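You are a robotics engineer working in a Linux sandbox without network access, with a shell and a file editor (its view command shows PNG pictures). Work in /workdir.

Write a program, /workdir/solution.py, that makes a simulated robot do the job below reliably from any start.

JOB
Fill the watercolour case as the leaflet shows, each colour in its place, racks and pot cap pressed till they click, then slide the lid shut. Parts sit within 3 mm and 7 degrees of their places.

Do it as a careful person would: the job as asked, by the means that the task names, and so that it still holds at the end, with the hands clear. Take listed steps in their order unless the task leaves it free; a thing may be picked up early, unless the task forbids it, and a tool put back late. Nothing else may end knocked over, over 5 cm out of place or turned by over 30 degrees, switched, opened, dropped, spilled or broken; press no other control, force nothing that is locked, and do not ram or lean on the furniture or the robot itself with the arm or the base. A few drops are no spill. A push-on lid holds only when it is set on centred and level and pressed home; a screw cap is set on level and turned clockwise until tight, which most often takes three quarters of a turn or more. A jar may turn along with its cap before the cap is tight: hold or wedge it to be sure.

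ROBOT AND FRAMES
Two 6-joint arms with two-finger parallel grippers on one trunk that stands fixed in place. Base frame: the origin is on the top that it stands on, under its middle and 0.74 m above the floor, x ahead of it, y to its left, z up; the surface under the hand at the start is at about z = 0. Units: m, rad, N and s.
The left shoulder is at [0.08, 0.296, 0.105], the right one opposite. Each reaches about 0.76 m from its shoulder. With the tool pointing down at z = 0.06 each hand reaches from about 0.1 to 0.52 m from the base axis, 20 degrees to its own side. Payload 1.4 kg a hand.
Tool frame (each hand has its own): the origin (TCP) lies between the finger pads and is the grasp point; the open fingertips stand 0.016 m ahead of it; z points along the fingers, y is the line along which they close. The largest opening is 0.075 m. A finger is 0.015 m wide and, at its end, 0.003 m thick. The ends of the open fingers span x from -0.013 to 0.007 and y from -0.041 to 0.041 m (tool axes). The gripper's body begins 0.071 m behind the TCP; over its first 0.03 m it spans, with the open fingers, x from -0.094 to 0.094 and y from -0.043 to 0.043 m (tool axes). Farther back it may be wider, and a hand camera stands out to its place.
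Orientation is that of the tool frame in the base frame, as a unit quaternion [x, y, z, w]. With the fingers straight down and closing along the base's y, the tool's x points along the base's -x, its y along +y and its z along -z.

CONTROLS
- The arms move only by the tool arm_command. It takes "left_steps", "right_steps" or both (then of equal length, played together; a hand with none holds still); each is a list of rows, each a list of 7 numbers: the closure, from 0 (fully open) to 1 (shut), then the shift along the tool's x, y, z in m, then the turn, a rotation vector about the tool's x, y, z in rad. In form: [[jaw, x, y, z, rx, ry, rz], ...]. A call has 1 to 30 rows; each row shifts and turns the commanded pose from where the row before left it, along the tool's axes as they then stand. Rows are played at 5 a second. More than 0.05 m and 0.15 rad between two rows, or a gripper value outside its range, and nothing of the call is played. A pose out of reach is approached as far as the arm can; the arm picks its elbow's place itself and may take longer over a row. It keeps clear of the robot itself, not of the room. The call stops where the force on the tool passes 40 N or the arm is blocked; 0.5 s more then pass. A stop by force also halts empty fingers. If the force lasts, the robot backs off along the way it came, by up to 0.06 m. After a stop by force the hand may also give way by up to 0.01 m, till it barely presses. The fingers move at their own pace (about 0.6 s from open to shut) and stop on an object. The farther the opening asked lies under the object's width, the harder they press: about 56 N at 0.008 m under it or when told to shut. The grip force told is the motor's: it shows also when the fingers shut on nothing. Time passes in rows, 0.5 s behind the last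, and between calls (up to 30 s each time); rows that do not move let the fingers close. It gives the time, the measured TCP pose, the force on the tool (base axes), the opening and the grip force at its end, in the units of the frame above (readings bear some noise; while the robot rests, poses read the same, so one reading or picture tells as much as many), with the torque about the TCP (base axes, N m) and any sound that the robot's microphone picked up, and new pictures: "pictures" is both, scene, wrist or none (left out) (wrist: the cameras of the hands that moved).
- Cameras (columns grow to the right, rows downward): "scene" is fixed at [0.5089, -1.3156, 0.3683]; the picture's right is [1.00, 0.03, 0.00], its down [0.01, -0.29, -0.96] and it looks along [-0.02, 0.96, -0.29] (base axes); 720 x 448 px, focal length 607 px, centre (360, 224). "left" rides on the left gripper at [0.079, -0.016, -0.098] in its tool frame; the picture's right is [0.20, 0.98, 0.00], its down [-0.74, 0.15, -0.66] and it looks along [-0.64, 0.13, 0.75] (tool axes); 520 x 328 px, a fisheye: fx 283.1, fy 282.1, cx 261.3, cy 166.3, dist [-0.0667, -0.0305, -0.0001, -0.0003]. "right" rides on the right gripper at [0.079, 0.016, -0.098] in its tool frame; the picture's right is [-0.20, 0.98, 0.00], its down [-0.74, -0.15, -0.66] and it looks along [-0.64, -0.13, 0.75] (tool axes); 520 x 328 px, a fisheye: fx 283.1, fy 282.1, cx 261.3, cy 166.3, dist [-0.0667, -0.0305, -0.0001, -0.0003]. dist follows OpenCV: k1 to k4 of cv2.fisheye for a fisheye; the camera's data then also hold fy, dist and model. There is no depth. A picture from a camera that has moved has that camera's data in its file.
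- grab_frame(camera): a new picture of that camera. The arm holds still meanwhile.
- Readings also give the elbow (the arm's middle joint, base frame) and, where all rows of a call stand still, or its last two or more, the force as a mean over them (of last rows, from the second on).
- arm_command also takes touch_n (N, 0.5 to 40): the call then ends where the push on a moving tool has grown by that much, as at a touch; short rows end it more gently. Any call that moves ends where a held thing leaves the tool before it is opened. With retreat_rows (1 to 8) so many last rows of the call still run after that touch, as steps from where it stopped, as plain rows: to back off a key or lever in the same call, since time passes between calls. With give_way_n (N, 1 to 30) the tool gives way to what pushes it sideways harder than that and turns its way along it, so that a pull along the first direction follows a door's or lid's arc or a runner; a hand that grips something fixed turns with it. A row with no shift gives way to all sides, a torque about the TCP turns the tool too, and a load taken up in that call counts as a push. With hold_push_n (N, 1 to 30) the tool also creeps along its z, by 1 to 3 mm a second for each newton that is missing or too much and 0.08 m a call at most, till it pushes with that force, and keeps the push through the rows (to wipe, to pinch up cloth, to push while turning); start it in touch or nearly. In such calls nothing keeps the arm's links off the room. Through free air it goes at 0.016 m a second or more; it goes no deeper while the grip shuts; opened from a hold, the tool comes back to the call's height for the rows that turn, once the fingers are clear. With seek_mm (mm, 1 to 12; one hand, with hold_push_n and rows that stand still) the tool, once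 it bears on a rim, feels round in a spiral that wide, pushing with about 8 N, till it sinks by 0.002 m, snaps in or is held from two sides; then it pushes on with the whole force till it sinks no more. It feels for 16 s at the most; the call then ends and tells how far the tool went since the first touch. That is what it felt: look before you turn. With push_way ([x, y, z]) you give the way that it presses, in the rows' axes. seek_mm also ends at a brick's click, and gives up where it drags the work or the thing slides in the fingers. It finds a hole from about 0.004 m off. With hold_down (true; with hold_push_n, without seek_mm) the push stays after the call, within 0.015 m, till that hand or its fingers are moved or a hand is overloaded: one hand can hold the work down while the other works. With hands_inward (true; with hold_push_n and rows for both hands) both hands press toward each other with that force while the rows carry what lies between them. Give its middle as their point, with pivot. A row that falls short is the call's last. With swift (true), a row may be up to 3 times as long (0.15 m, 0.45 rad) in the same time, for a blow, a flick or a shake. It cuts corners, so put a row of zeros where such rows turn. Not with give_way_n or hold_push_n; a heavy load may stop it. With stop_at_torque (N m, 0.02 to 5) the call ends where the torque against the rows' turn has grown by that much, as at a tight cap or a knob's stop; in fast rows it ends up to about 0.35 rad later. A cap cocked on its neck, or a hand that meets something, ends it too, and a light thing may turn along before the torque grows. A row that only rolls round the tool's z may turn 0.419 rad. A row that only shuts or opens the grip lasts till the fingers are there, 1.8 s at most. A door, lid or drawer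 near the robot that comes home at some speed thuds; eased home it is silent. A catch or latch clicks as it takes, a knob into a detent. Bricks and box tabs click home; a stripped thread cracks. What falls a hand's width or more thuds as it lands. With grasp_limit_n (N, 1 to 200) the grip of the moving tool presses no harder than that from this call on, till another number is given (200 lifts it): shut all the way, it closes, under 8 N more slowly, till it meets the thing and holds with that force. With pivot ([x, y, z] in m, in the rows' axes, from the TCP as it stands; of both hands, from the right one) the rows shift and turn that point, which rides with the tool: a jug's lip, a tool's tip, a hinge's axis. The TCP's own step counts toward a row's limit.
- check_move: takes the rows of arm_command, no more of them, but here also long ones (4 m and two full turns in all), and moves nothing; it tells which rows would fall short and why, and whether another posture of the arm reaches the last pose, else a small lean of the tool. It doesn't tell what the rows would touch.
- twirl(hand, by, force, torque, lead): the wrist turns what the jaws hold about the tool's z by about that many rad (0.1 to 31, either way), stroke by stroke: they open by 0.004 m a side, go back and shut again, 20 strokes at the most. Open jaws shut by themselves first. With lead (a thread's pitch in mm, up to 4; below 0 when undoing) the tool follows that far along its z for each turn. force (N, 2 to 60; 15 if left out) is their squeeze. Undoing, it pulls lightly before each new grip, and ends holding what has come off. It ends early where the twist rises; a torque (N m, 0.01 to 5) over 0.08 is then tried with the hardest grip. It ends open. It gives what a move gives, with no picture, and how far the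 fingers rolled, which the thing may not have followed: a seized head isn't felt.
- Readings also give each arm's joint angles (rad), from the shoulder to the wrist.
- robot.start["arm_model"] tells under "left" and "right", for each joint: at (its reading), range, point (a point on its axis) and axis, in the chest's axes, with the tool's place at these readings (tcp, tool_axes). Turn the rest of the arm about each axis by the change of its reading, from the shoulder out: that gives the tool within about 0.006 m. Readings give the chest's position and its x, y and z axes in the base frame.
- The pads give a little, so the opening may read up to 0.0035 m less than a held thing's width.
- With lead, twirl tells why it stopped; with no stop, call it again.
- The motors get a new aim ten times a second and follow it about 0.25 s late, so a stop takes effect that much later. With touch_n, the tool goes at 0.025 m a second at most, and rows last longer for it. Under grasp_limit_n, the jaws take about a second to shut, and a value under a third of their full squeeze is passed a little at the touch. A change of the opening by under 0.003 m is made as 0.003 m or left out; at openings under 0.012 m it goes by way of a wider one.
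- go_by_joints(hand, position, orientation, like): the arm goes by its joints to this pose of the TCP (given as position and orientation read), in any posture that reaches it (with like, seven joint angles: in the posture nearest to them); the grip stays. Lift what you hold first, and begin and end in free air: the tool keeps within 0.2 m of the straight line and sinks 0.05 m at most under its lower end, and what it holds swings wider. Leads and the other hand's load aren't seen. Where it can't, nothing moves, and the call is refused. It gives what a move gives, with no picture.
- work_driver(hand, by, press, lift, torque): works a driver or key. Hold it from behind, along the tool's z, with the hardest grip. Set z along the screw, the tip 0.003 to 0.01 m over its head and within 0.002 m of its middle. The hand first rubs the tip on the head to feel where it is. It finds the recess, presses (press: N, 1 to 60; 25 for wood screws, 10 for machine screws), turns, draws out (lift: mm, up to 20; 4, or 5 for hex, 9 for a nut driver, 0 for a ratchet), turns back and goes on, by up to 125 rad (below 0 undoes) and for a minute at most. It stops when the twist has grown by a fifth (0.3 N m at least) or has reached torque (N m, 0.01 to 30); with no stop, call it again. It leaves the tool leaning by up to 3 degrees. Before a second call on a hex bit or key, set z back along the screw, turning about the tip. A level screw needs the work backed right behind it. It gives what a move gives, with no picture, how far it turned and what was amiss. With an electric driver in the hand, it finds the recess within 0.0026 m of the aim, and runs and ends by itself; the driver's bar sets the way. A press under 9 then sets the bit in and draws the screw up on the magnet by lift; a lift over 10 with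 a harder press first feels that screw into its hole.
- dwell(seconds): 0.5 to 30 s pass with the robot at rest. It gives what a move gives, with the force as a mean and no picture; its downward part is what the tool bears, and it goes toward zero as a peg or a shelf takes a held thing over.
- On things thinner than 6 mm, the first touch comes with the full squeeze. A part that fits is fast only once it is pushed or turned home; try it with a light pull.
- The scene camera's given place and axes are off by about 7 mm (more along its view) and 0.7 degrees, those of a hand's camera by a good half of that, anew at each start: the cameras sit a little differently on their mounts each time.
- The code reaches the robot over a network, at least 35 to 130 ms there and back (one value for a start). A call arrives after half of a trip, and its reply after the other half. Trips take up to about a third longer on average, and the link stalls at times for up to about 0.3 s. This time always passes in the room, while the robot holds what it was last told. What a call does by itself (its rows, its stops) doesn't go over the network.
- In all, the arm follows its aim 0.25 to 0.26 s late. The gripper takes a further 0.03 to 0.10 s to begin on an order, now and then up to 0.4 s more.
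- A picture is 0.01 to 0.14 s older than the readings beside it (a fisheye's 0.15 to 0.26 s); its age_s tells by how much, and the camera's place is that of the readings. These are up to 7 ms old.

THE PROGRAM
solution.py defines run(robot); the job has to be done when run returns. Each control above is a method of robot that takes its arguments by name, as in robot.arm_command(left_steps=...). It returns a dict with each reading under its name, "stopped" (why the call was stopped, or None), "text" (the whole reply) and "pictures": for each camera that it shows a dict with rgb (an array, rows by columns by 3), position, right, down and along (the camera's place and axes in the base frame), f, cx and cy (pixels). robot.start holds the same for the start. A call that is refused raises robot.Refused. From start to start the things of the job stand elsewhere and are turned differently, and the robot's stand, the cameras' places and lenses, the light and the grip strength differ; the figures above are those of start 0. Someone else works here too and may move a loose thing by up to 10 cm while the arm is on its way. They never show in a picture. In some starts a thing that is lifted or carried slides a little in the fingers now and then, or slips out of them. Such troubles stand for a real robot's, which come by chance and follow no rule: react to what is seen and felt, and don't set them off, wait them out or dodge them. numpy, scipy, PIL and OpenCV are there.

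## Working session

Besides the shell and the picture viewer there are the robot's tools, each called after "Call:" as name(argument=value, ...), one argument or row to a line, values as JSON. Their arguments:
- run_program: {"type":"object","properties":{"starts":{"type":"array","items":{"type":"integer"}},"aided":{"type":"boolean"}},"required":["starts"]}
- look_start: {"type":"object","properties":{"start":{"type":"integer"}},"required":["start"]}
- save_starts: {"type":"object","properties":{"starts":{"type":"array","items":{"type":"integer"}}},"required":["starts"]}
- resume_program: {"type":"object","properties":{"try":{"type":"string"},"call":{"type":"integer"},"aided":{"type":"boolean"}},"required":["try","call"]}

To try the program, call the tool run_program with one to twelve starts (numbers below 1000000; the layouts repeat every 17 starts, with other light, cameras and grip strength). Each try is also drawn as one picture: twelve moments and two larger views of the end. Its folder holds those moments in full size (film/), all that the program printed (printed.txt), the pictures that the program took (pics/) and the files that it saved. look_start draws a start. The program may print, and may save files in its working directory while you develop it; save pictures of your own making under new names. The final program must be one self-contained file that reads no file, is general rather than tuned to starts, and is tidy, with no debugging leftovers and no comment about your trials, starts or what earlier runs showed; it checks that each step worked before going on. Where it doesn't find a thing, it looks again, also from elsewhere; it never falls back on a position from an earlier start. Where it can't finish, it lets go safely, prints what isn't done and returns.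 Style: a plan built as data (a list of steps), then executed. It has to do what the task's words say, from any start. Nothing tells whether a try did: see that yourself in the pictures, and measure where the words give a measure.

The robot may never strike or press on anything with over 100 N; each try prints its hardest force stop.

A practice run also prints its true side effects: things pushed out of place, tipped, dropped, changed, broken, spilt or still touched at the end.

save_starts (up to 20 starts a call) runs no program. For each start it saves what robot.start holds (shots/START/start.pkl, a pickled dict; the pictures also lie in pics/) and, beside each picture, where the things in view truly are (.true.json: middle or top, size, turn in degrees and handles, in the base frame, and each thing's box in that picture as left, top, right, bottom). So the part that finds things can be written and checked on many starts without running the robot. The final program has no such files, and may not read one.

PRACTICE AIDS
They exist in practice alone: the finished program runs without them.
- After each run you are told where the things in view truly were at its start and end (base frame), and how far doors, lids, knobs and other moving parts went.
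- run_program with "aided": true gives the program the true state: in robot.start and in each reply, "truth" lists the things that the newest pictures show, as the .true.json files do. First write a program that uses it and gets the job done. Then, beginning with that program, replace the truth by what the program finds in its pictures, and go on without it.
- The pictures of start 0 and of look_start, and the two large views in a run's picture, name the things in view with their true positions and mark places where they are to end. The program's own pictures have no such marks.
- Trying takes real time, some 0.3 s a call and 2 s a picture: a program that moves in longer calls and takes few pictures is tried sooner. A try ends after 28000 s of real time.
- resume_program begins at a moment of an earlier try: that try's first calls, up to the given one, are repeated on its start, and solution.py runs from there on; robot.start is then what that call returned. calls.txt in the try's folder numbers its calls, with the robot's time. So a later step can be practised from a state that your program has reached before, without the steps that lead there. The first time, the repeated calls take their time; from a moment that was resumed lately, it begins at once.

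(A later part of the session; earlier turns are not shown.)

Call:
resume_program(
  try="028_start9",
  call=308,
  aided=true,
)

```text
start 9: the program ran to its end; ended at 702 s after 67 calls; force stops 0; side effects: none; picture: runs/029_start9/film.png
truly, at the start (base frame, m): watercolour case middle [0.352, 0.247, 0.026], turned 31.0 degrees; paint pan middle [0.197, 0.564, 0.012], turned -104.0 degrees; paint pan middle [0.349, 0.553, 0.013], turned 13.0 degrees; paint pan middle [0.203, 0.408, 0.013], turned 91.0 degrees; paint pan middle [0.376, 0.617, 0.013], turned -70.0 degrees; paint pan middle [0.272, 0.468, 0.013], turned -49.0 degrees; paint pan middle [0.508, 0.417, 0.013], turned -50.0 degrees; paint pan middle [0.204, 0.655, 0.013], turned -19.0 degrees; paint pan middle [0.453, 0.657, 0.013], turned -177.0 degrees; paint pan middle [0.132, 0.432, 0.007], turned -85.0 degrees; paint pan middle [0.407, 0.492, 0.013], turned -74.0 degrees; mixing well middle [0.254, -0.013, 0.015], turned 78.0 degrees; mixing well middle [0.117, -0.051, 0.009], turned 151.0 degrees; rinsing pot middle [0.131, -0.177, 0.012], turned 52.0 degrees; travel brush middle [0.307, -0.071, 0.018], turned -90.0 degrees; sliding lid middle [0.433, -0.031, 0.025], turned 89.0 degrees
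truly, at the end (base frame, m): watercolour case middle [0.353, 0.245, 0.026], turned 30.0 degrees; paint pan middle [0.262, 0.222, 0.021], turned -150.0 degrees; paint pan middle [0.282, 0.235, 0.021], turned 31.0 degrees; paint pan middle [0.304, 0.247, 0.021], turned 30.0 degrees; paint pan middle [0.324, 0.258, 0.021], turned -150.0 degrees; paint pan middle [0.345, 0.27, 0.021], turned -150.0 degrees; paint pan middle [0.289, 0.177, 0.021], turned -150.0 degrees; paint pan middle [0.309, 0.189, 0.021], turned 29.0 degrees; paint pan middle [0.33, 0.202, 0.021], turned -150.0 degrees; paint pan middle [0.351, 0.214, 0.021], turned -150.0 degrees; paint pan middle [0.371, 0.226, 0.021], turned -149.0 degrees; mixing well middle [0.423, 0.252, 0.021], turned 172.0 degrees; mixing well middle [0.117, -0.051, 0.009], turned 151.0 degrees; rinsing pot middle [0.131, -0.177, 0.012], turned 52.0 degrees; travel brush middle [0.307, -0.07, 0.018], turned -90.0 degrees; sliding lid middle [0.433, -0.031, 0.025], turned 89.0 degrees
```

```bash
cd /workdir && grep -E "TRIAL|regrip|held|>>" runs/029_start9/notes.txt | cut -c1-250
```

```text
309 held score 0.82 n 50 [-0.8 -0.1 0.4 | 0.3 -0.3 0.0]
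314 TRIAL 0 0 3 T(-3.3 -2.9 -0.9 y-38 t1) T(-1.4 -1.7 -2.9 y-38 t17) T(0.1 0.9 -4.9 y-36 t7) [1.3 -1.8 -1.6 | -0.1 0.1 -0.4]
316 regrip 0.031 T(0.5 -0.5 -5.9 y-36 t0)
318 held score 0.79 n 51 [-0.3 -1.6 1.8 | -0.3 -0.4 -0.0]
322 TRIAL 0 2 3 T(-4.3 -4.6 0.1 y-36 t0) T(-1.9 -2.5 -1.9 y-37 t19) T(0.6 1.8 -3.9 y-41 t9) [-0.0 -1.9 -1.2 | -0.0 0.2 -0.3]
324 regrip 0.0307 T(-0.1 -1.3 -5.9 y-38 t1)
326 held score 0.84 n 50 [-0.7 -1.3 1.2 | -0.7 0.5 0.0]
330 TRIAL 0 -2 3 T(-0.2 -3.6 0.1 y-38 t1) T(-0.4 0.0 -5.9 y-38 t0) T(0.1 0.9 -5.9 y-38 t4) [1.1 -1.9 -2.3 | -0.0 0.1 -0.3]
332 regrip 0.0 T(0.1 0.9 -5.9 y-38 t0)
334 held score 0.16 n 62 [5.0 0.8 1.7 | 0.2 -2.1 0.0]
338 TRIAL 20 0 2 T(0.1 0.9 -5.9 y-38 t0) T(0.1 0.9 -5.9 y-38 t0) T(0.1 0.9 -5.9 y-38 t0) [-1.1 0.7 -2.0 | -0.0 0.6 -0.2]
340 regrip 0.0 T(0.1 0.9 -5.9 y-38 t0)
342 held score 0.14 n 64 [2.4 -0.6 1.0 | -0.2 -4.0 -0.0]
346 TRIAL 20 1.5 5 T(0.1 0.9 -5.9 y-38 t0) T(0.5 -0.5 -5.9 y-38 t0) T(0.5 -0.5 -5.9 y-38 t0) [-0.6 -0.5 -3.2 | -0.0 0.6 -0.4]
348 regrip 0.0 T(0.5 -0.5 -5.9 y-38 t0)
350 held score 0.17 n 59 [-0.8 0.8 0.0 | 0.1 -1.0 0.0]
355 TRIAL -20 -1.5 5 T(0.5 -0.5 -5.9 y-38 t0) T(0.1 1.2 -5.9 y-38 t0) T(0.1 1.2 -5.9 y-38 t0) [-0.8 0.1 -2.4 | 0.2 0.2 -0.0]
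357 regrip 0.0 T(0.1 1.2 -5.9 y-38 t0)
359 held score 0.16 n 65 [-0.5 -5.8 3.0 | -1.1 -5.2 -0.1]
363 TRIAL -20 0 3 T(0.1 1.2 -5.9 y-38 t0) T(0.1 1.2 -5.9 y-38 t0) T(0.1 1.2 -5.9 y-38 t0) [-0.6 0.8 -2.2 | 0.0 0.6 -0.2]
365 regrip 0.0 T(0.1 1.2 -5.9 y-38 t0)
367 held score 0.15 n 66 [-0.0 -2.8 3.1 | -0.3 0.9 0.0]
371 TRIAL 0 3 4 T(0.1 1.2 -5.9 y-38 t0) T(0.1 1.2 -5.9 y-38 t0) T(0.1 1.2 -5.9 y-38 t0) [-0.5 0.3 -1.7 | 0.0 0.4 0.0]
373 regrip 0.0 T(0.1 1.2 -5.9 y-38 t0)
```

```bash
cd /workdir && python - <<'E'
s=open('x10.py').read()
a=s.index('        note("TRIAL"'); b=s.index("        arm.glide(shift(z=0.02) @ T")
s=s[:a]+'''        arm.glide(shift(z=0.01) @ now, still=2); out.append(tr())
        note("TRIAL", yaw, e, start, *out)
        arm.grip(0.046)
        G = pose(apply(case @ step.T, (0, 0, -0.0064)) - T[:3, :3] @ hold0[:3, 3], T[:3, :3])
        arm.glide(shift(z=-0.001) @ G, still=2)
        arm.grip(0, grasp_limit_n=20); arm.held = part
        arm.hold = inv(arm.tool) @ case @ step.T @ shift(z=-0.0064)
        note('regrip', arm.gap, tr())
        if arm.gap < 0.02: return
'''+s[b:]
s=s.replace("    view = room.look(arm)\n    for yaw","    view = room.look(arm); hold0 = arm.hold\n    for yaw").replace("[(0, 0, 3), (0, 2, 3), (0, -2, 3), (20, 0, 2), (20, 1.5, 5), (-20, -1.5, 5), (-20, 0, 3), (0, 3, 4)]","[(0, 0, 3), (0, 2, 3), (20, 0, 2), (20, 1.5, 5), (-20, -1.5, 5), (-20, 0, 3), (0, 3, 4), (0, -3, 4), (0, 0, 0), (0, -4, 3)]")
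open('x10.py','w').write(s)
E
./build.sh dev.py x10.py
```

```text
(no output)
```

Call:
resume_program(
  try="028_start9",
  call=308,
  aided=true,
)

```text
start 9: the program ran to its end; ended at 759 s after 103 calls; force stops 0; side effects: paints well0 is still touched; picture: runs/030_start9/film.png
truly, at the start (base frame, m): watercolour case middle [0.352, 0.247, 0.026], turned 31.0 degrees; paint pan middle [0.197, 0.564, 0.012], turned -104.0 degrees; paint pan middle [0.349, 0.553, 0.013], turned 13.0 degrees; paint pan middle [0.203, 0.408, 0.013], turned 91.0 degrees; paint pan middle [0.376, 0.617, 0.013], turned -70.0 degrees; paint pan middle [0.272, 0.468, 0.013], turned -49.0 degrees; paint pan middle [0.508, 0.417, 0.013], turned -50.0 degrees; paint pan middle [0.204, 0.655, 0.013], turned -19.0 degrees; paint pan middle [0.453, 0.657, 0.013], turned -177.0 degrees; paint pan middle [0.132, 0.432, 0.007], turned -85.0 degrees; paint pan middle [0.407, 0.492, 0.013], turned -74.0 degrees; mixing well middle [0.254, -0.013, 0.015], turned 78.0 degrees; mixing well middle [0.117, -0.051, 0.009], turned 151.0 degrees; rinsing pot middle [0.131, -0.177, 0.012], turned 52.0 degrees; travel brush middle [0.307, -0.071, 0.018], turned -90.0 degrees; sliding lid middle [0.433, -0.031, 0.025], turned 89.0 degrees
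truly, at the end (base frame, m): watercolour case middle [0.353, 0.245, 0.026], turned 30.0 degrees; paint pan middle [0.262, 0.222, 0.021], turned -150.0 degrees; paint pan middle [0.282, 0.234, 0.021], turned 30.0 degrees; paint pan middle [0.303, 0.247, 0.021], turned 30.0 degrees; paint pan middle [0.324, 0.258, 0.021], turned -150.0 degrees; paint pan middle [0.345, 0.27, 0.021], turned -150.0 degrees; paint pan middle [0.288, 0.177, 0.021], turned -150.0 degrees; paint pan middle [0.309, 0.189, 0.021], turned 29.0 degrees; paint pan middle [0.33, 0.201, 0.021], turned -150.0 degrees; paint pan middle [0.351, 0.213, 0.021], turned -150.0 degrees; paint pan middle [0.371, 0.225, 0.021], turned -149.0 degrees; mixing well middle [0.422, 0.25, 0.079], turned -164.0 degrees; mixing well middle [0.117, -0.051, 0.009], turned 151.0 degrees; rinsing pot middle [0.131, -0.177, 0.012], turned 52.0 degrees; travel brush middle [0.307, -0.07, 0.018], turned -90.0 degrees; sliding lid middle [0.433, -0.031, 0.025], turned 89.0 degrees
```

```bash
cd /workdir && grep -E "TRIAL|regrip|>>" runs/030_start9/notes.txt | cut -c1-250
```

```text
315 TRIAL 0 0 3 T(-2.5 -3.4 -0.9 y-38 t1) T(-1.4 -1.7 -2.9 y-38 t17) T(0.1 0.9 -4.9 y-38 t4) T(0.1 0.9 -5.9 y-38 t0)
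318 regrip 0.031 T(0.1 0.9 -5.9 y-38 t0)
325 TRIAL 0 2 3 T(-4.2 -2.4 0.1 y-37 t0) T(0.5 -0.5 -5.9 y-36 t0) T(0.1 0.9 -4.9 y-37 t4) T(0.1 0.9 -5.9 y-36 t0)
328 regrip 0.031 T(0.1 0.9 -5.9 y-36 t0)
335 TRIAL 20 0 2 T(-0.1 -1.3 -0.9 y-16 t0) T(-0.4 0.0 -5.9 y-15 t0) T(0.1 0.9 -4.9 y-13 t5) T(0.1 0.9 -5.9 y-13 t0)
338 regrip 0.0314 T(0.1 0.9 -5.9 y-13 t0)
345 TRIAL 20 1.5 5 T(-0.9 -6.6 0.1 y-12 t0) T(-0.7 -4.4 -0.9 y-12 t22) T(-0.2 2.3 -2.9 y-10 t16) T(-0.4 0.0 -5.9 y-9 t0)
348 regrip 0.031 T(-0.4 0.0 -5.9 y-9 t0)
356 TRIAL -20 -1.5 5 T(-3.1 -6.5 5.1 y-49 t0) T(-0.9 -0.6 -1.9 y-47 t17) T(0.6 2.0 -3.9 y-45 t10) T(0.1 1.2 -5.9 y-44 t0)
359 regrip 0.0314 T(0.1 1.2 -5.9 y-44 t0)
366 TRIAL -20 0 3 T(-4.6 -3.0 0.1 y-45 t1) T(0.1 1.2 -5.9 y-47 t0) T(1.0 0.7 -5.9 y-46 t2) T(1.0 0.7 -5.9 y-46 t0)
369 regrip 0.0314 T(0.1 1.2 -5.9 y-46 t0)
376 TRIAL 0 3 4 T(-5.0 -1.7 0.1 y-25 t0) T(1.0 0.7 -5.9 y-16 t0) T(0.6 2.0 -5.9 y-16 t4) T(0.1 1.2 -5.9 y-16 t0)
379 regrip 0.0304 T(0.1 1.2 -5.9 y-16 t0)
386 TRIAL 0 -3 4 T(0.9 -1.6 0.1 y-15 t0) T(-0.4 0.3 -5.9 y-15 t0) T(0.6 2.0 -5.9 y-15 t4) T(0.1 1.2 -5.9 y-15 t0)
389 regrip 0.0304 T(-0.4 0.3 -5.9 y-15 t0)
396 TRIAL 0 0 0 T(-2.6 0.4 0.1 y-14 t0) T(0.5 -0.2 -5.9 y-15 t0) T(0.1 1.2 -5.9 y-15 t1) T(-0.4 0.3 -5.9 y-15 t0)
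399 regrip 0.0304 T(-0.4 0.3 -5.9 y-15 t0)
406 TRIAL 0 -4 3 T(-0.0 -1.1 -0.9 y-15 t0) T(-0.4 0.3 -5.9 y-15 t0) T(0.1 1.2 -5.9 y-15 t2) T(-0.4 0.3 -5.9 y-15 t0)
409 regrip 0.0307 T(-0.4 0.3 -5.9 y-15 t0)
```

```bash
cd /workdir
ls runs/030_start9 runs/030_start9/film | head -40; ls start0/pics; cat start0/pics/000_scene.true.json 2>/dev/null | head -50
```

```text
runs/030_start9:
calls.txt
film
film.png
log.pkl
notes.txt
pics
printed.txt
solution.py

runs/030_start9/film:
00_565s.png
01_596s.png
02_596s.png
03_630s.png
04_630s.png
05_665s.png
06_665s.png
07_701s.png
08_701s.png
09_738s.png
10_738s.png
11_759s.png
000_left.json
000_left.png
000_right.json
000_right.png
000_scene.json
000_scene.png
```

View /workdir/runs/030_start9/film.png

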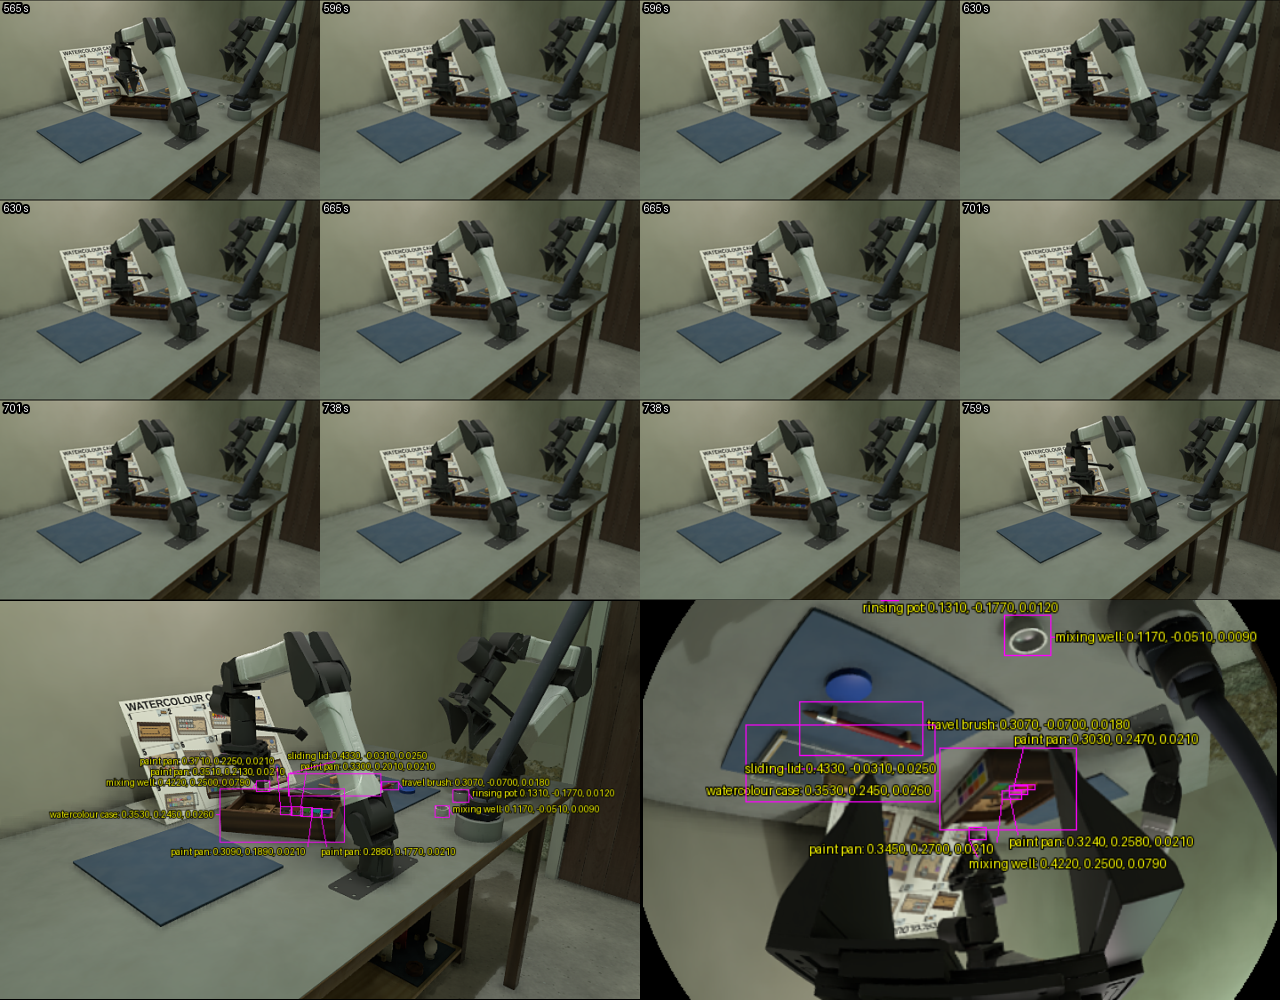

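```bash
cd /workdir && cat dl.py vw.py | head -70; ls pics | head -50
```

```text
# load a checkpoint offline
from vw import *
import lib,types
def loadck(run,name):
    class U(pickle.Unpickler):
        def persistent_load(s,n): return None if n=='SPY' else getattr(lib,n)
    return U(open(rundir(run)+'/ck_%s.pkl'%name,'rb')).load()[1]
def mm(x): return '[%.1f %.1f %.1f | %.1f %.1f %.1f]'%(*(x[:3]/MM),*(x[3:]/DEG))
lib.note=lambda *a:print(*[mm(x) if isinstance(x,np.ndarray) and x.shape==(6,) else x for x in a])
# vw.py RUN [-s scale] [-c cols] [-z half] [-n] calls... : logged views with overlays -> pics/a.png
from dbg import *
KN={k.name:k for k in KINDS}
def rundir(r): return r if '/' in str(r) else sorted(glob.glob('/workdir/runs/%s*'%r))[0]
def views_of(r):
    L=pickle.load(open(rundir(r)+'/log.pkl','rb'));out={}
    for e in L['views']:
        v=View(dict(rgb=e['rgb'],f=e['focal'][0],fy=e['focal'][1],cx=e['centre'][0],cy=e['centre'][1],dist=e['dist'],position=e['T'][:3,3],right=e['T'][:3,0],down=e['T'][:3,1],along=e['T'][:3,2]))
        v.balance(e['gain']);v.blocked=np.unpackbits(e['blocked'])[:v.blocked.size].reshape(v.blocked.shape)>0;v.tool,v.gap,v.e=e['tool'],e['gap'],e;out[e['call']]=v
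    return out,L['log']
def crop(im,v,p,half,sc):
    u,r=(v.project(p)*sc).astype(int);h=int(half*sc);u=np.clip(u,h,im.shape[1]-h);r=np.clip(r,min(h,im.shape[0]//2),im.shape[0]-min(h,im.shape[0]//2))
    return im[max(r-h,0):r+h,u-h:u+h]
if __name__=='__main__':
    import argparse
    ap=argparse.ArgumentParser();ap.add_argument('run');ap.add_argument('calls',nargs='*',type=int);ap.add_argument('-s',type=float,default=1);ap.add_argument('-c',type=int,default=2);ap.add_argument('-z',type=int,default=0);ap.add_argument('-n',action='store_true')
    a=ap.parse_intermixed_args();V,_=views_of(a.run);print(list(V));ims=[]
    for c in a.calls or V:
        v=V[c];im=canvas(v,a.s,.8)
        if not a.n:
            for k,T,col in v.e['parts']:
                if k!=v.e['held'] or norm(T[:3,3]-(v.tool@v.e['hold'])[:3,3])>.2: overlay(im,v,KN[k].wire,T,a.s)
            if v.e['held']: overlay(im,v,KN[v.e['held']].wire,v.tool@v.e['hold'],a.s,(255,0,255))
            overlay(im,v,case_wire,v.e['case'],a.s,(0,255,255))
        if a.z: im=crop(im,v,apply(v.tool,(0,0,.016)),a.z,a.s).copy()
        cv2.putText(im,str(c),(4,16),0,.55,(0,255,255),2);ims.append(im)
    sheet(ims,a.c)
a.png
b.png
m0.png
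m1.png
m2.png
```

```bash
cd /workdir && cat > x11.py <<'E'
RESUME = ('028', 'held')
def experiment(w):
    global QUIET
    QUIET = True
    room = w.room; arm = w.busy
    # look at the leaflet from close by
    L = room.leaflet
    got = 0
    for y, h in ((-0.15, 0.06), (0.0, 0.06), (0.15, 0.06), (-0.1, 0.14), (0.1, 0.14)):
        target = apply(L, (h * 146 / 266, y, h))
        qs = np.random.default_rng(0).uniform([-2, -1, .3, -1.5, -1, -2], [2, 1.5, 2.8, 1.5, 1, 2], (60000, 6))
        cam = forward(arm.root, qs) @ arm.mount
        d = target - cam[:, :3, 3]
        n = L[:3, :3] @ unit(np.array([266, 0, -146.]))
        aim = unit(cam[:, :3, 2] - 0.25 * cam[:, :3, 1])
        cost = norm(d) / 0.15 + 4 * norm(unit(d) - aim) + 1.5 * norm(unit(d) - n)
        idx = cost.argsort()[:400]
        ok = room.clearance(arm, qs[idx], arm.gap, placed(arm.hold, arm.held.kind.balls)) > 0.025
        for i in idx[ok][:5]:
            try:
                room.travel(arm, qs[i], still=2); room.look(arm); note('look', y, h, cost[i], norm(d[i])); break
            except Trouble as e: note(e)
E
./build.sh dev.py x11.py
```

```text
(no output)
```

Call:
resume_program(
  try="028_start9",
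  call=308,
)

```text
start 9: the program ran to its end; ended at 587 s after 11 calls; force stops 0; side effects: paints well0 is still touched; picture: runs/031_start9/film.png
truly, at the start (base frame, m): watercolour case middle [0.352, 0.247, 0.026], turned 31.0 degrees; paint pan middle [0.197, 0.564, 0.012], turned -104.0 degrees; paint pan middle [0.349, 0.553, 0.013], turned 13.0 degrees; paint pan middle [0.203, 0.408, 0.013], turned 91.0 degrees; paint pan middle [0.376, 0.617, 0.013], turned -70.0 degrees; paint pan middle [0.272, 0.468, 0.013], turned -49.0 degrees; paint pan middle [0.508, 0.417, 0.013], turned -50.0 degrees; paint pan middle [0.204, 0.655, 0.013], turned -19.0 degrees; paint pan middle [0.453, 0.657, 0.013], turned -177.0 degrees; paint pan middle [0.132, 0.432, 0.007], turned -85.0 degrees; paint pan middle [0.407, 0.492, 0.013], turned -74.0 degrees; mixing well middle [0.254, -0.013, 0.015], turned 78.0 degrees; mixing well middle [0.117, -0.051, 0.009], turned 151.0 degrees; rinsing pot middle [0.131, -0.177, 0.012], turned 52.0 degrees; travel brush middle [0.307, -0.071, 0.018], turned -90.0 degrees; sliding lid middle [0.433, -0.031, 0.025], turned 89.0 degrees
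truly, at the end (base frame, m): watercolour case middle [0.352, 0.247, 0.026], turned 31.0 degrees; paint pan middle [0.303, 0.248, 0.021], turned 31.0 degrees; paint pan middle [0.344, 0.272, 0.021], turned -149.0 degrees; paint pan middle [0.289, 0.178, 0.021], turned -149.0 degrees; paint pan middle [0.309, 0.19, 0.021], turned 30.0 degrees; paint pan middle [0.33, 0.203, 0.021], turned -149.0 degrees; paint pan middle [0.35, 0.215, 0.021], turned -149.0 degrees; paint pan middle [0.371, 0.228, 0.021], turned -149.0 degrees; mixing well middle [0.554, 0.374, 0.175], turned -137.0 degrees; mixing well middle [0.117, -0.051, 0.009], turned 151.0 degrees; rinsing pot middle [0.131, -0.177, 0.012], turned 52.0 degrees; travel brush middle [0.307, -0.07, 0.018], turned -90.0 degrees; sliding lid middle [0.433, -0.031, 0.025], turned 89.0 degrees; pot cap middle [0.26, -0.124, 0.011], turned -168.0 degrees; leaflet middle [0.635, 0.23, 0.133], turned -90.0 degrees; parts board middle [0.355, -0.07, 0.01], turned -90.0 degrees
```

```bash
cd /workdir && cat runs/031_start9/notes.txt; python vw.py 031 -n -s 1.3 -c 2
```

```text
310 look -0.15 0.06 2.178040647396471 0.20330017878425402
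312 look 0.0 0.06 2.124381742547473 0.26267918213927455
315 look 0.15 0.06 2.4660724468273374 0.2073751237951057
317 look -0.1 0.14 1.8704924503555362 0.2147549705875042
319 look 0.1 0.14 1.8136775432491254 0.21768673958858473
[310, 312, 315, 317, 319]
```

View /workdir/pics/a.png

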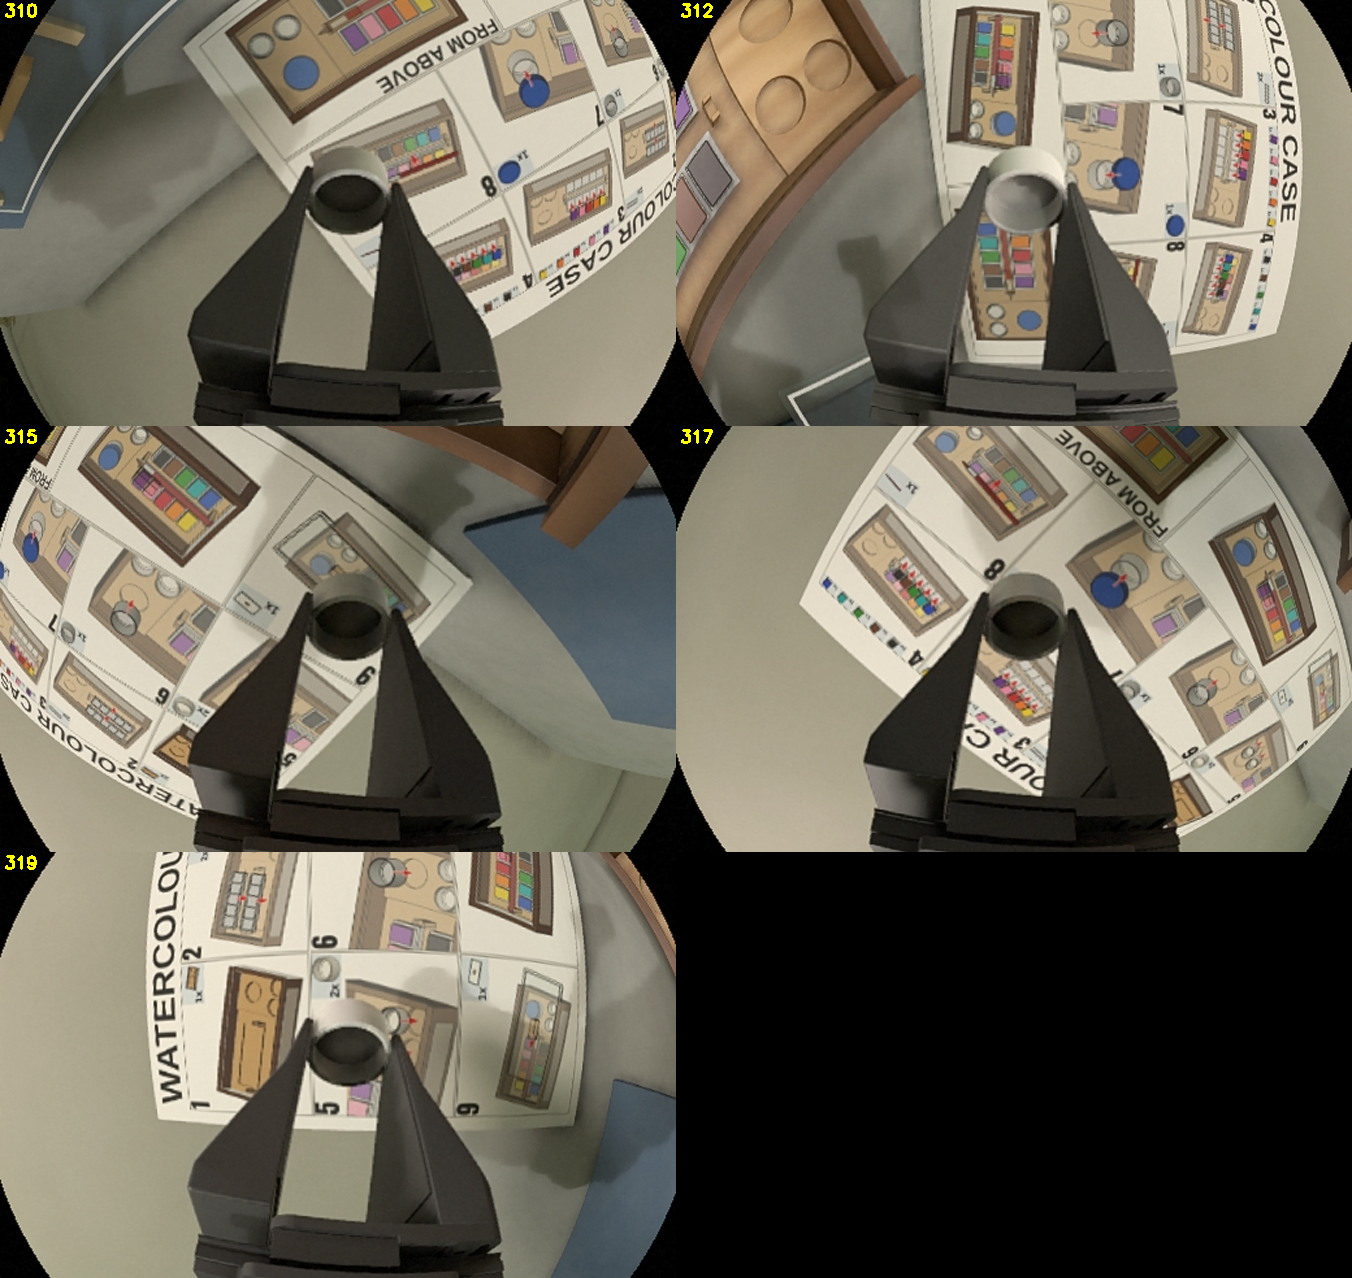

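```bash
cd /workdir && cat > t39.py <<'E'
from dl import *
w=loadck('028','held');L=w.room.leaflet
V,_=views_of(sys.argv[1])
ims=[]
for c in map(int,sys.argv[2:]):
    v=V[c]
    y,s=np.meshgrid(np.arange(-0.02,-0.215,-0.0002),np.arange(0.105,0.0,-0.0002))
    sl=np.hypot(146,266)
    P=apply(L,np.dstack([s*146/sl,y,s*266/sl]))
    im=sample(v.rgb,v.project(P),cv2.INTER_CUBIC)
    ims.append(im[...,::-1])
cv2.imwrite('pics/a.png',np.vstack(ims))
E
python t39.py 031 310 312
```

```text
(no output)
```

View /workdir/pics/a.png

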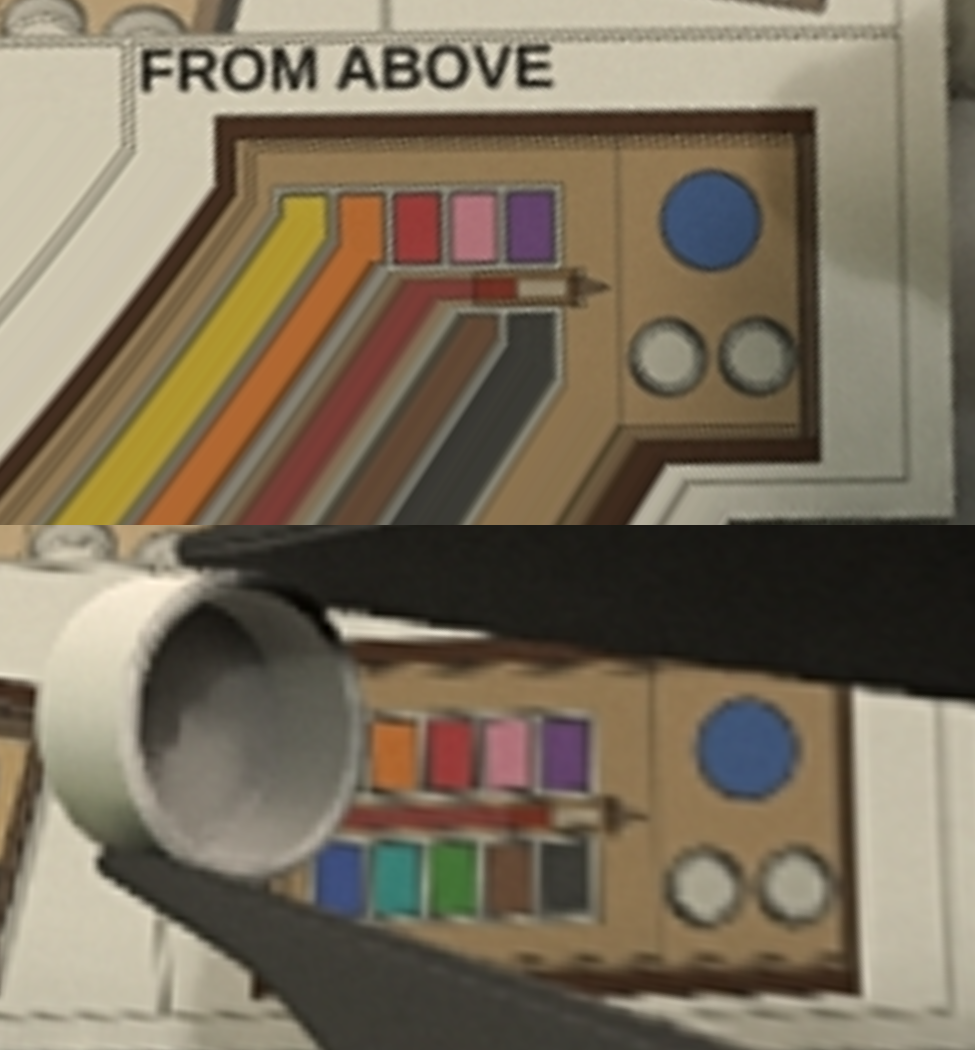

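```bash
cd /workdir && python - <<'E'
s=open('src/k_worker.py').read()
a=s.index('    def release(self'); b=s.index('    def press(self')
s=s[:a]+'''    def let_go(self, arm, opening):
        arm.push(0 * UP, still=1)
        arm.held.T, arm.held = arm.tool @ arm.hold, None
        arm.grip(opening)

    def draw_back(self, arm):
        arm.glide(hover(arm.tool, 0.015), hover(arm.tool), still=2)
        return self.room.look(arm)

    def put(self, part, move):
        arm = move.arm
        self.spot_held(arm, self.go(arm, hover(move.end @ inv(arm.hold))))
        wanted = move.end @ inv(arm.hold)
        arm.glide(hover(wanted, 0.012), shift(z=-0.002) @ wanted, pace=0.008)
        note("put", between(wanted, arm.tool))
        self.let_go(arm, move.grasp.opening)
        part.T = level(part.T @ inv(move.end) @ level(move.end)) @ inv(level(move.end)) @ move.end
        self.spot(part, self.draw_back(arm))

    def tilt_in(self, arm, step, move, view):
        """Lead a rack or pan into its seat with one corner first."""
        room, part = self.room, arm.held
        equal = inv(room.case.T @ step.T) @ move.end
        for _ in range(4):
            self.spot_held(arm, view)
            case = self.spot_case(view)
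            ways, worths = entries(step)
            ways = case @ ways @ equal @ inv(arm.hold)
            load = np.c_[apply(arm.hold, part.kind.rim), np.zeros(len(part.kind.rim))]
            boxes = [box for box in room.boxes([part]) if (box[0][2, 3] + MM * box[2][2]) > MM * (step.seat[2] + step.rim + 1.5)]
            q = inverse(arm.root, ways)
            gaps = [room.clearance(arm, q[:, [0, 1, 2, -1]], arm.gap, None, boxes).min(1) + 0.002,
                    room.low_gap(placed(ways[:, :3], load), boxes).min(1) - 0.0015]
            gaps = np.where(arm.slack(q).min(1) > 0, np.min(gaps, 0), -1)
            best = (np.minimum(gaps, 0.004) + 0.1 * gaps + worths).argmax()
            note("ways", best, (gaps / MM).round(1).tolist())
            way = ways[best, :-1]
            arm.glide(*way[:2], still=0)
            arm.glide(way[2], pace=0.006)
            arm.glide(*shift(z=between(way[2], arm.tool)[2] + 0.0003) @ way[3:5], pace=0.005)
            arm.glide(*way[5:], pace=0.008, still=2)
            view = room.look(arm)
            self.spot_held(arm, view)
            off = between(np.eye(4), inv(self.spot_case(view) @ step.T) @ view.tool @ arm.hold @ inv(equal))
            note("OFF", off, arm.force)
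            if norm(off[:2]) < 0.0025 and off[2] < MM * max(step.rim - 2, 2):
                return self.let_go(arm, move.grasp.width + 0.011)
            arm.glide(hover(arm.tool), still=2)
            view = room.look(arm)
        raise Trouble(f"the {step.name} would not go in")

    def nudge_in(self, arm, step, move, view):
        """Set a round part down a little beside its seat, where it tips in, and sweep it home with one finger."""
        room, opening = self.room, move.grasp.width + 0.008
        self.spot_held(arm, view)
        case = self.spot_case(view)
        tool = case @ inv(room.case.T) @ move.end @ inv(move.grasp.shut)
        bottom = tool @ arm.hold
        lowest = np.r_[bottom[:2, 3], apply(bottom, step.kind.rim)[:, 2].min()]
        down = pose(apply(case @ step.T, MM * step.rim * UP) - lowest) @ tool
        level_with = shift(z=apply(case, NUDGE_HEIGHT * UP)[2] - apply(down, TIP)[:, 2].min()) @ down
        sweeps = np.array([[pose(a * sign * tool[:3, 1]) @ T for a, T in ((-0.003, down), (-0.003, level_with), (0.0085, level_with))]
                           for sign in (1, -1)])
        boxes = room.boxes([arm.held] + [part for part in room.parts if part.kind is POT_KIND and step.kind is CAP_KIND])
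        gaps = room.clearance(arm, inverse(arm.root, sweeps), opening, None, boxes).min(1)
        note("sweeps", gaps / MM)
        down, start, end = sweeps[gaps.argmax()]
        arm.glide(hover(down, 0.025), shift(z=0.008) @ down, shift(z=-0.003) @ down, pace=0.008, still=2)
        note("down", between(down, arm.tool), truth(step.kind.name, np.array(step.seat) + step.kind.middle / MM))
        self.let_go(arm, opening)
        note("open", truth(step.kind.name, np.array(step.seat) + step.kind.middle / MM))
        arm.glide(start, end, shift(z=0.003) @ level_with, pace=0.005)

    def lay_in(self, arm, step, move, view):
        """Lower the brush past the end wall, then into its forks."""
        room = self.room
        equal = inv(room.case.T @ step.T) @ move.end
        for x, z in ((0.006, 0.013), (0.0005, -0.002)):
            self.spot_held(arm, view)
            seat = self.spot_case(view) @ step.T
            arm.glide(*(seat @ shift(x, 0, z + up) @ equal @ inv(arm.hold) for up in (0.01, 0)), pace=0.006, still=2)
            view = room.look(arm)
            note("lay", truth("brush", step.seat), arm.force)
        self.let_go(arm, move.grasp.width + 0.005)

    def insert(self, part, move, step):
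        arm, room = move.arm, self.room
        equal = inv(room.case.T @ step.T) @ move.end
        getattr(self, step.way)(arm, step, move, self.go(arm, hover(move.end @ inv(arm.hold))))
        view = self.draw_back(arm)
        case = self.spot_case(view)
        part.T = case @ step.T @ equal
        found = close_fit(view, part.kind, part.kind.upper_wire, part.T, np.diag([0.002, 0.002, 0.001, 0.05, 0.05, 0.05]) ** 2, (6, 4, 2.5))
        note("SEATED %.2f" % found.score, between(np.eye(4), inv(case @ step.T) @ found.T @ inv(equal)), truth(part.kind.name, np.array(step.seat) + part.kind.middle / MM))
        part.seat = step.T @ equal
        if step.click:
            self.press(arm, apply(case @ step.T, MM * np.array(step.click)))
            note("PRESSED", truth(part.kind.name, np.array(step.seat) + part.kind.middle / MM))

'''+s[b:]
s=s.replace('''    seat: tuple             # in the case, in mm
''','''    way: str                # the Worker's method that leads the part in
    seat: tuple             # in the case, in mm
''').replace("TIP = MM *","NUDGE_HEIGHT = 0.030\nTIP = MM *")
open('src/k_worker.py','w').write(s)
s=open('src/l_plan.py').read()
s=s.replace('RACK_KIND, (','RACK_KIND, "tilt_in", (').replace('PAN_KIND, (','PAN_KIND, "tilt_in", (')
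s=s.replace('WELL_KIND, (*seat, 15.4), 3)','WELL_KIND, "nudge_in", (*seat, 12.4), 6)').replace('POT_KIND, (*POT_SEAT, 15.4), 3)','POT_KIND, "nudge_in", (*POT_SEAT, 12.4), 6)')
s=s.replace('CAP_KIND, (*POT_SEAT, 32), 7.4,','CAP_KIND, "nudge_in", (*POT_SEAT, 29.4), 7,').replace('BRUSH_KIND, (-38, 0, 27), 4)','BRUSH_KIND, "lay_in", (-41.3, 0, 33), 4)')
open('src/l_plan.py','w').write(s)
E
cat > x4.py <<'E'
RESUME = ('027', 's12')
def experiment(w):
    global QUIET
    QUIET = True
    if not RESUME: w.survey(); w.use(w.hands[0])
    for k, step in list(enumerate(PLAN))[int(RESUME[1][1:]) if RESUME else 0:]:
        checkpoint(w, 's%d' % k)
        w.install(step)
    checkpoint(w, 's17')
E
./build.sh dev.py x4.py
```

```text
(no output)
```

Call:
resume_program(
  try="027_start9",
  call=297,
  aided=true,
)

```text
start 9: the program ran to its end; ended at 670 s after 61 calls; force stops 0; side effects: none; picture: runs/032_start9/film.png
truly, at the start (base frame, m): watercolour case middle [0.352, 0.247, 0.026], turned 31.0 degrees; paint pan middle [0.197, 0.564, 0.012], turned -104.0 degrees; paint pan middle [0.349, 0.553, 0.013], turned 13.0 degrees; paint pan middle [0.203, 0.408, 0.013], turned 91.0 degrees; paint pan middle [0.376, 0.617, 0.013], turned -70.0 degrees; paint pan middle [0.272, 0.468, 0.013], turned -49.0 degrees; paint pan middle [0.508, 0.417, 0.013], turned -50.0 degrees; paint pan middle [0.204, 0.655, 0.013], turned -19.0 degrees; paint pan middle [0.453, 0.657, 0.013], turned -177.0 degrees; paint pan middle [0.132, 0.432, 0.007], turned -85.0 degrees; paint pan middle [0.407, 0.492, 0.013], turned -74.0 degrees; mixing well middle [0.254, -0.013, 0.015], turned 78.0 degrees; mixing well middle [0.117, -0.051, 0.009], turned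 151.0 degrees; rinsing pot middle [0.131, -0.177, 0.012], turned 52.0 degrees; travel brush middle [0.307, -0.071, 0.018], turned -90.0 degrees; sliding lid middle [0.433, -0.031, 0.025], turned 89.0 degrees
truly, at the end (base frame, m): watercolour case middle [0.352, 0.246, 0.026], turned 31.0 degrees; paint pan middle [0.261, 0.222, 0.021], turned -149.0 degrees; paint pan middle [0.282, 0.235, 0.021], turned 31.0 degrees; paint pan middle [0.303, 0.248, 0.021], turned 30.0 degrees; paint pan middle [0.323, 0.259, 0.021], turned -149.0 degrees; paint pan middle [0.344, 0.271, 0.021], turned -149.0 degrees; paint pan middle [0.289, 0.178, 0.021], turned -149.0 degrees; paint pan middle [0.308, 0.19, 0.021], turned 30.0 degrees; paint pan middle [0.33, 0.202, 0.021], turned -149.0 degrees; paint pan middle [0.35, 0.215, 0.021], turned -149.0 degrees; paint pan middle [0.371, 0.227, 0.021], turned -149.0 degrees; mixing well middle [0.422, 0.254, 0.021], turned 112.0 degrees; mixing well middle [0.455, 0.273, 0.021], turned 166.0 degrees; rinsing pot middle [0.131, -0.177, 0.012], turned 52.0 degrees; travel brush middle [0.307, -0.07, 0.018], turned -90.0 degrees; sliding lid middle [0.433, -0.031, 0.025], turned 89.0 degrees
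File "solution.py", line 2081, in run | experiment(w) | File "solution.py", line 2105, in experiment | w.install(step) | File "solution.py", line 2005, in install | self.take(part, move) | File "solution.py", line 1870, in take | raise Trouble(f"the hand did not get to the {part.kind.name}") | <run_path>.Trouble: the hand did not get to the pot |
```

```bash
cd /workdir && grep -vE "miss|case score" runs/032_start9/notes.txt | cut -c1-200
```

```text
297 CHECKPOINT s12
297 == well left True
299 spot well None ['0.89'] [-0.5 0.4 0.6 | -0.5 -0.2 -0.5]
300 feel: seen 0.9 felt [4. 4.] [ 1.8 -2.2 10.8]
301 spot well None ['0.75'] [-1.8 -0.1 -0.2 | -0.6 0.2 -0.7]
305 gap 31.0 15.5 [1.2 0.6 2.8]
308 held score 0.82 n 50 [0.0 -0.0 0.5 | 0.2 0.5 -0.0]
308 sweeps [6.5 5.6]
309 down [-5.1 -0.1 -0.0 | 0.7 1.3 0.0] T(-7.6 -0.3 6.1 y82 t2)
311 open T(-2.6 0.2 4.1 y81 t21)
314 SEATED 0.96 [0.5 0.7 -0.3 | 0.0 -0.3 0.0] T(0.1 0.9 0.1 y81 t0)
314 CHECKPOINT s13
314 == well right False
317 spot well None ['0.89'] [2.6 3.9 1.4 | 0.3 -0.3 -0.2]
318 feel: seen 1.6 felt [5.4 5.4] [-0.6  2.2 12.9]
319 spot well None ['0.55'] [-0.1 1.9 -0.2 | 0.2 -0.2 -0.2]
321 gap 30.7 16.4 [ 0.5  0.3 -1.8]
324 held score 0.73 n 50 [-0.8 -0.0 0.2 | 0.1 0.2 -0.0]
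325 put [-0.3 -1.5 4.3 | -0.5 0.1 0.0]
329 spot well None ['0.92'] [1.1 -2.4 1.4 | -0.1 -0.2 0.0]
329 == well left True
332 spot well None ['0.85'] [-0.5 -0.6 0.6 | -0.3 -0.0 -0.1]
333 feel: seen 1.9 felt [5.4 5.4] [-0.3 -0.4 13.2]
334 spot well None ['0.79'] [-1.3 0.9 -0.1 | -0.3 0.3 -0.3]
337 gap 30.7 17.7 [-1.   0.1  1.1]
340 held score 0.57 n 48 [-0.6 -0.2 1.8 | 0.8 3.6 -0.1]
340 sweeps [5.8 1.2]
341 down [-0.4 -2.0 -1.8 | 0.6 -0.2 -0.3] T(-1.2 -6.0 7.1 y-41 t1)
343 open T(-1.0 -3.7 5.1 y-40 t18)
346 SEATED 0.97 [0.5 0.5 -0.4 | 0.1 -0.5 -0.0] T(0.2 0.2 0.1 y-45 t0)
346 CHECKPOINT s14
346 == pot right False
349 spot pot None ['0.74'] [3.6 4.1 0.2 | 0.0 0.1 0.0]
350 feel: seen -0.1 felt [9.7 9.7] [-0.1  0.4  1.4]
351 spot pot None ['0.69'] [1.9 2.4 0.1 | -0.3 0.5 -0.4]
```

```bash
cd /workdir && tail -12 runs/032_start9/notes.txt | cut -c1-200; python vw.py 032 317 319 349 351 -s 1.3; python - <<'E'
from dl import *
V,L=views_of('032')
w=loadck('032','s14')
for c,n,k,r in L:
    if c>=347 and n!='grab_frame': print(c,np.round(r['right_joint angles'],3),np.round(r['right_position'],4),r['right_contact_force'],r['stopped'], r['text'][-150:].replace('\n',' ') if 0 else '')
print(w.arms[1].errors.round(3))
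E
```

```text
346 CHECKPOINT s14
346 == pot right False
349 spot pot None ['0.74'] [3.6 4.1 0.2 | 0.0 0.1 0.0]
350 feel: seen -0.1 felt [9.7 9.7] [-0.1  0.4  1.4]
351 spot pot None ['0.69'] [1.9 2.4 0.1 | -0.3 0.5 -0.4]
351 miss [3.8 -0.7 4.2 | 0.5 -0.3 -0.4]
352 miss [-0.7 -0.6 -12.8 | 0.2 0.2 -0.1]
353 miss [-0.2 0.0 -13.7 | 0.0 -0.0 0.3]
354 miss [-0.1 -0.1 -13.6 | 0.0 -0.0 0.2]
355 miss [-0.1 -0.1 -13.5 | 0.0 0.0 0.2]
356 miss [-0.1 -0.2 -13.5 | 0.0 0.0 0.0]
357 miss [-0.0 -0.2 -13.5 | 0.0 0.0 0.0]
[299, 301, 308, 314, 317, 319, 324, 329, 332, 334, 340, 346, 349, 351]
347 [ 1.297 -0.77   0.     2.201  1.201  1.501 -0.026] [ 0.09   -0.1534  0.157 ] [1.4, -1.1, 1.6] None 
348 [ 0.925 -0.333  0.     2.293  1.215  1.557  0.199] [ 0.1306 -0.1876  0.0784] [-0.2, 0.7, 2.0] None 
350 [ 0.916 -0.246  0.     2.473  0.949  1.545  0.187] [ 0.1321 -0.1855  0.0206] [-0.1, 0.4, 1.4] None 
352 [ 0.906 -0.246  0.     2.402  1.031  1.538  0.182] [ 0.135  -0.1825  0.038 ] [-2.0, -0.6, -0.7] None 
353 [ 0.906 -0.255  0.     2.403  1.033  1.536  0.194] [ 0.134  -0.1821  0.0391] [0.1, 0.7, 2.0] None 
354 [ 0.908 -0.255  0.     2.403  1.031  1.536  0.188] [ 0.1343 -0.182   0.0388] [-0.2, 0.2, 2.0] None 
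355 [ 0.908 -0.253  0.     2.403  1.033  1.536  0.188] [ 0.134  -0.1823  0.0388] [-0.2, -0.8, 1.7] None 
356 [ 0.906 -0.253  0.     2.403  1.031  1.536  0.185] [ 0.1344 -0.1821  0.0387] [0.7, 0.5, 1.6] None 
357 [ 0.908 -0.253  0.     2.403  1.03   1.536  0.185] [ 0.1344 -0.182   0.0386] [-0.5, -0.3, 2.6] None 
358 [ 0.904 -0.253  0.     2.403  1.035  1.536  0.182] [ 0.1345 -0.1831  0.0388] [-0.1, 0.4, 0.7] None 
[ 0.053  0.006 -0.037 -0.01  -0.047 -0.002  0.006 -0.005 -0.001  0.003  0.    -0.002  0.     0.003 -0.004]
```

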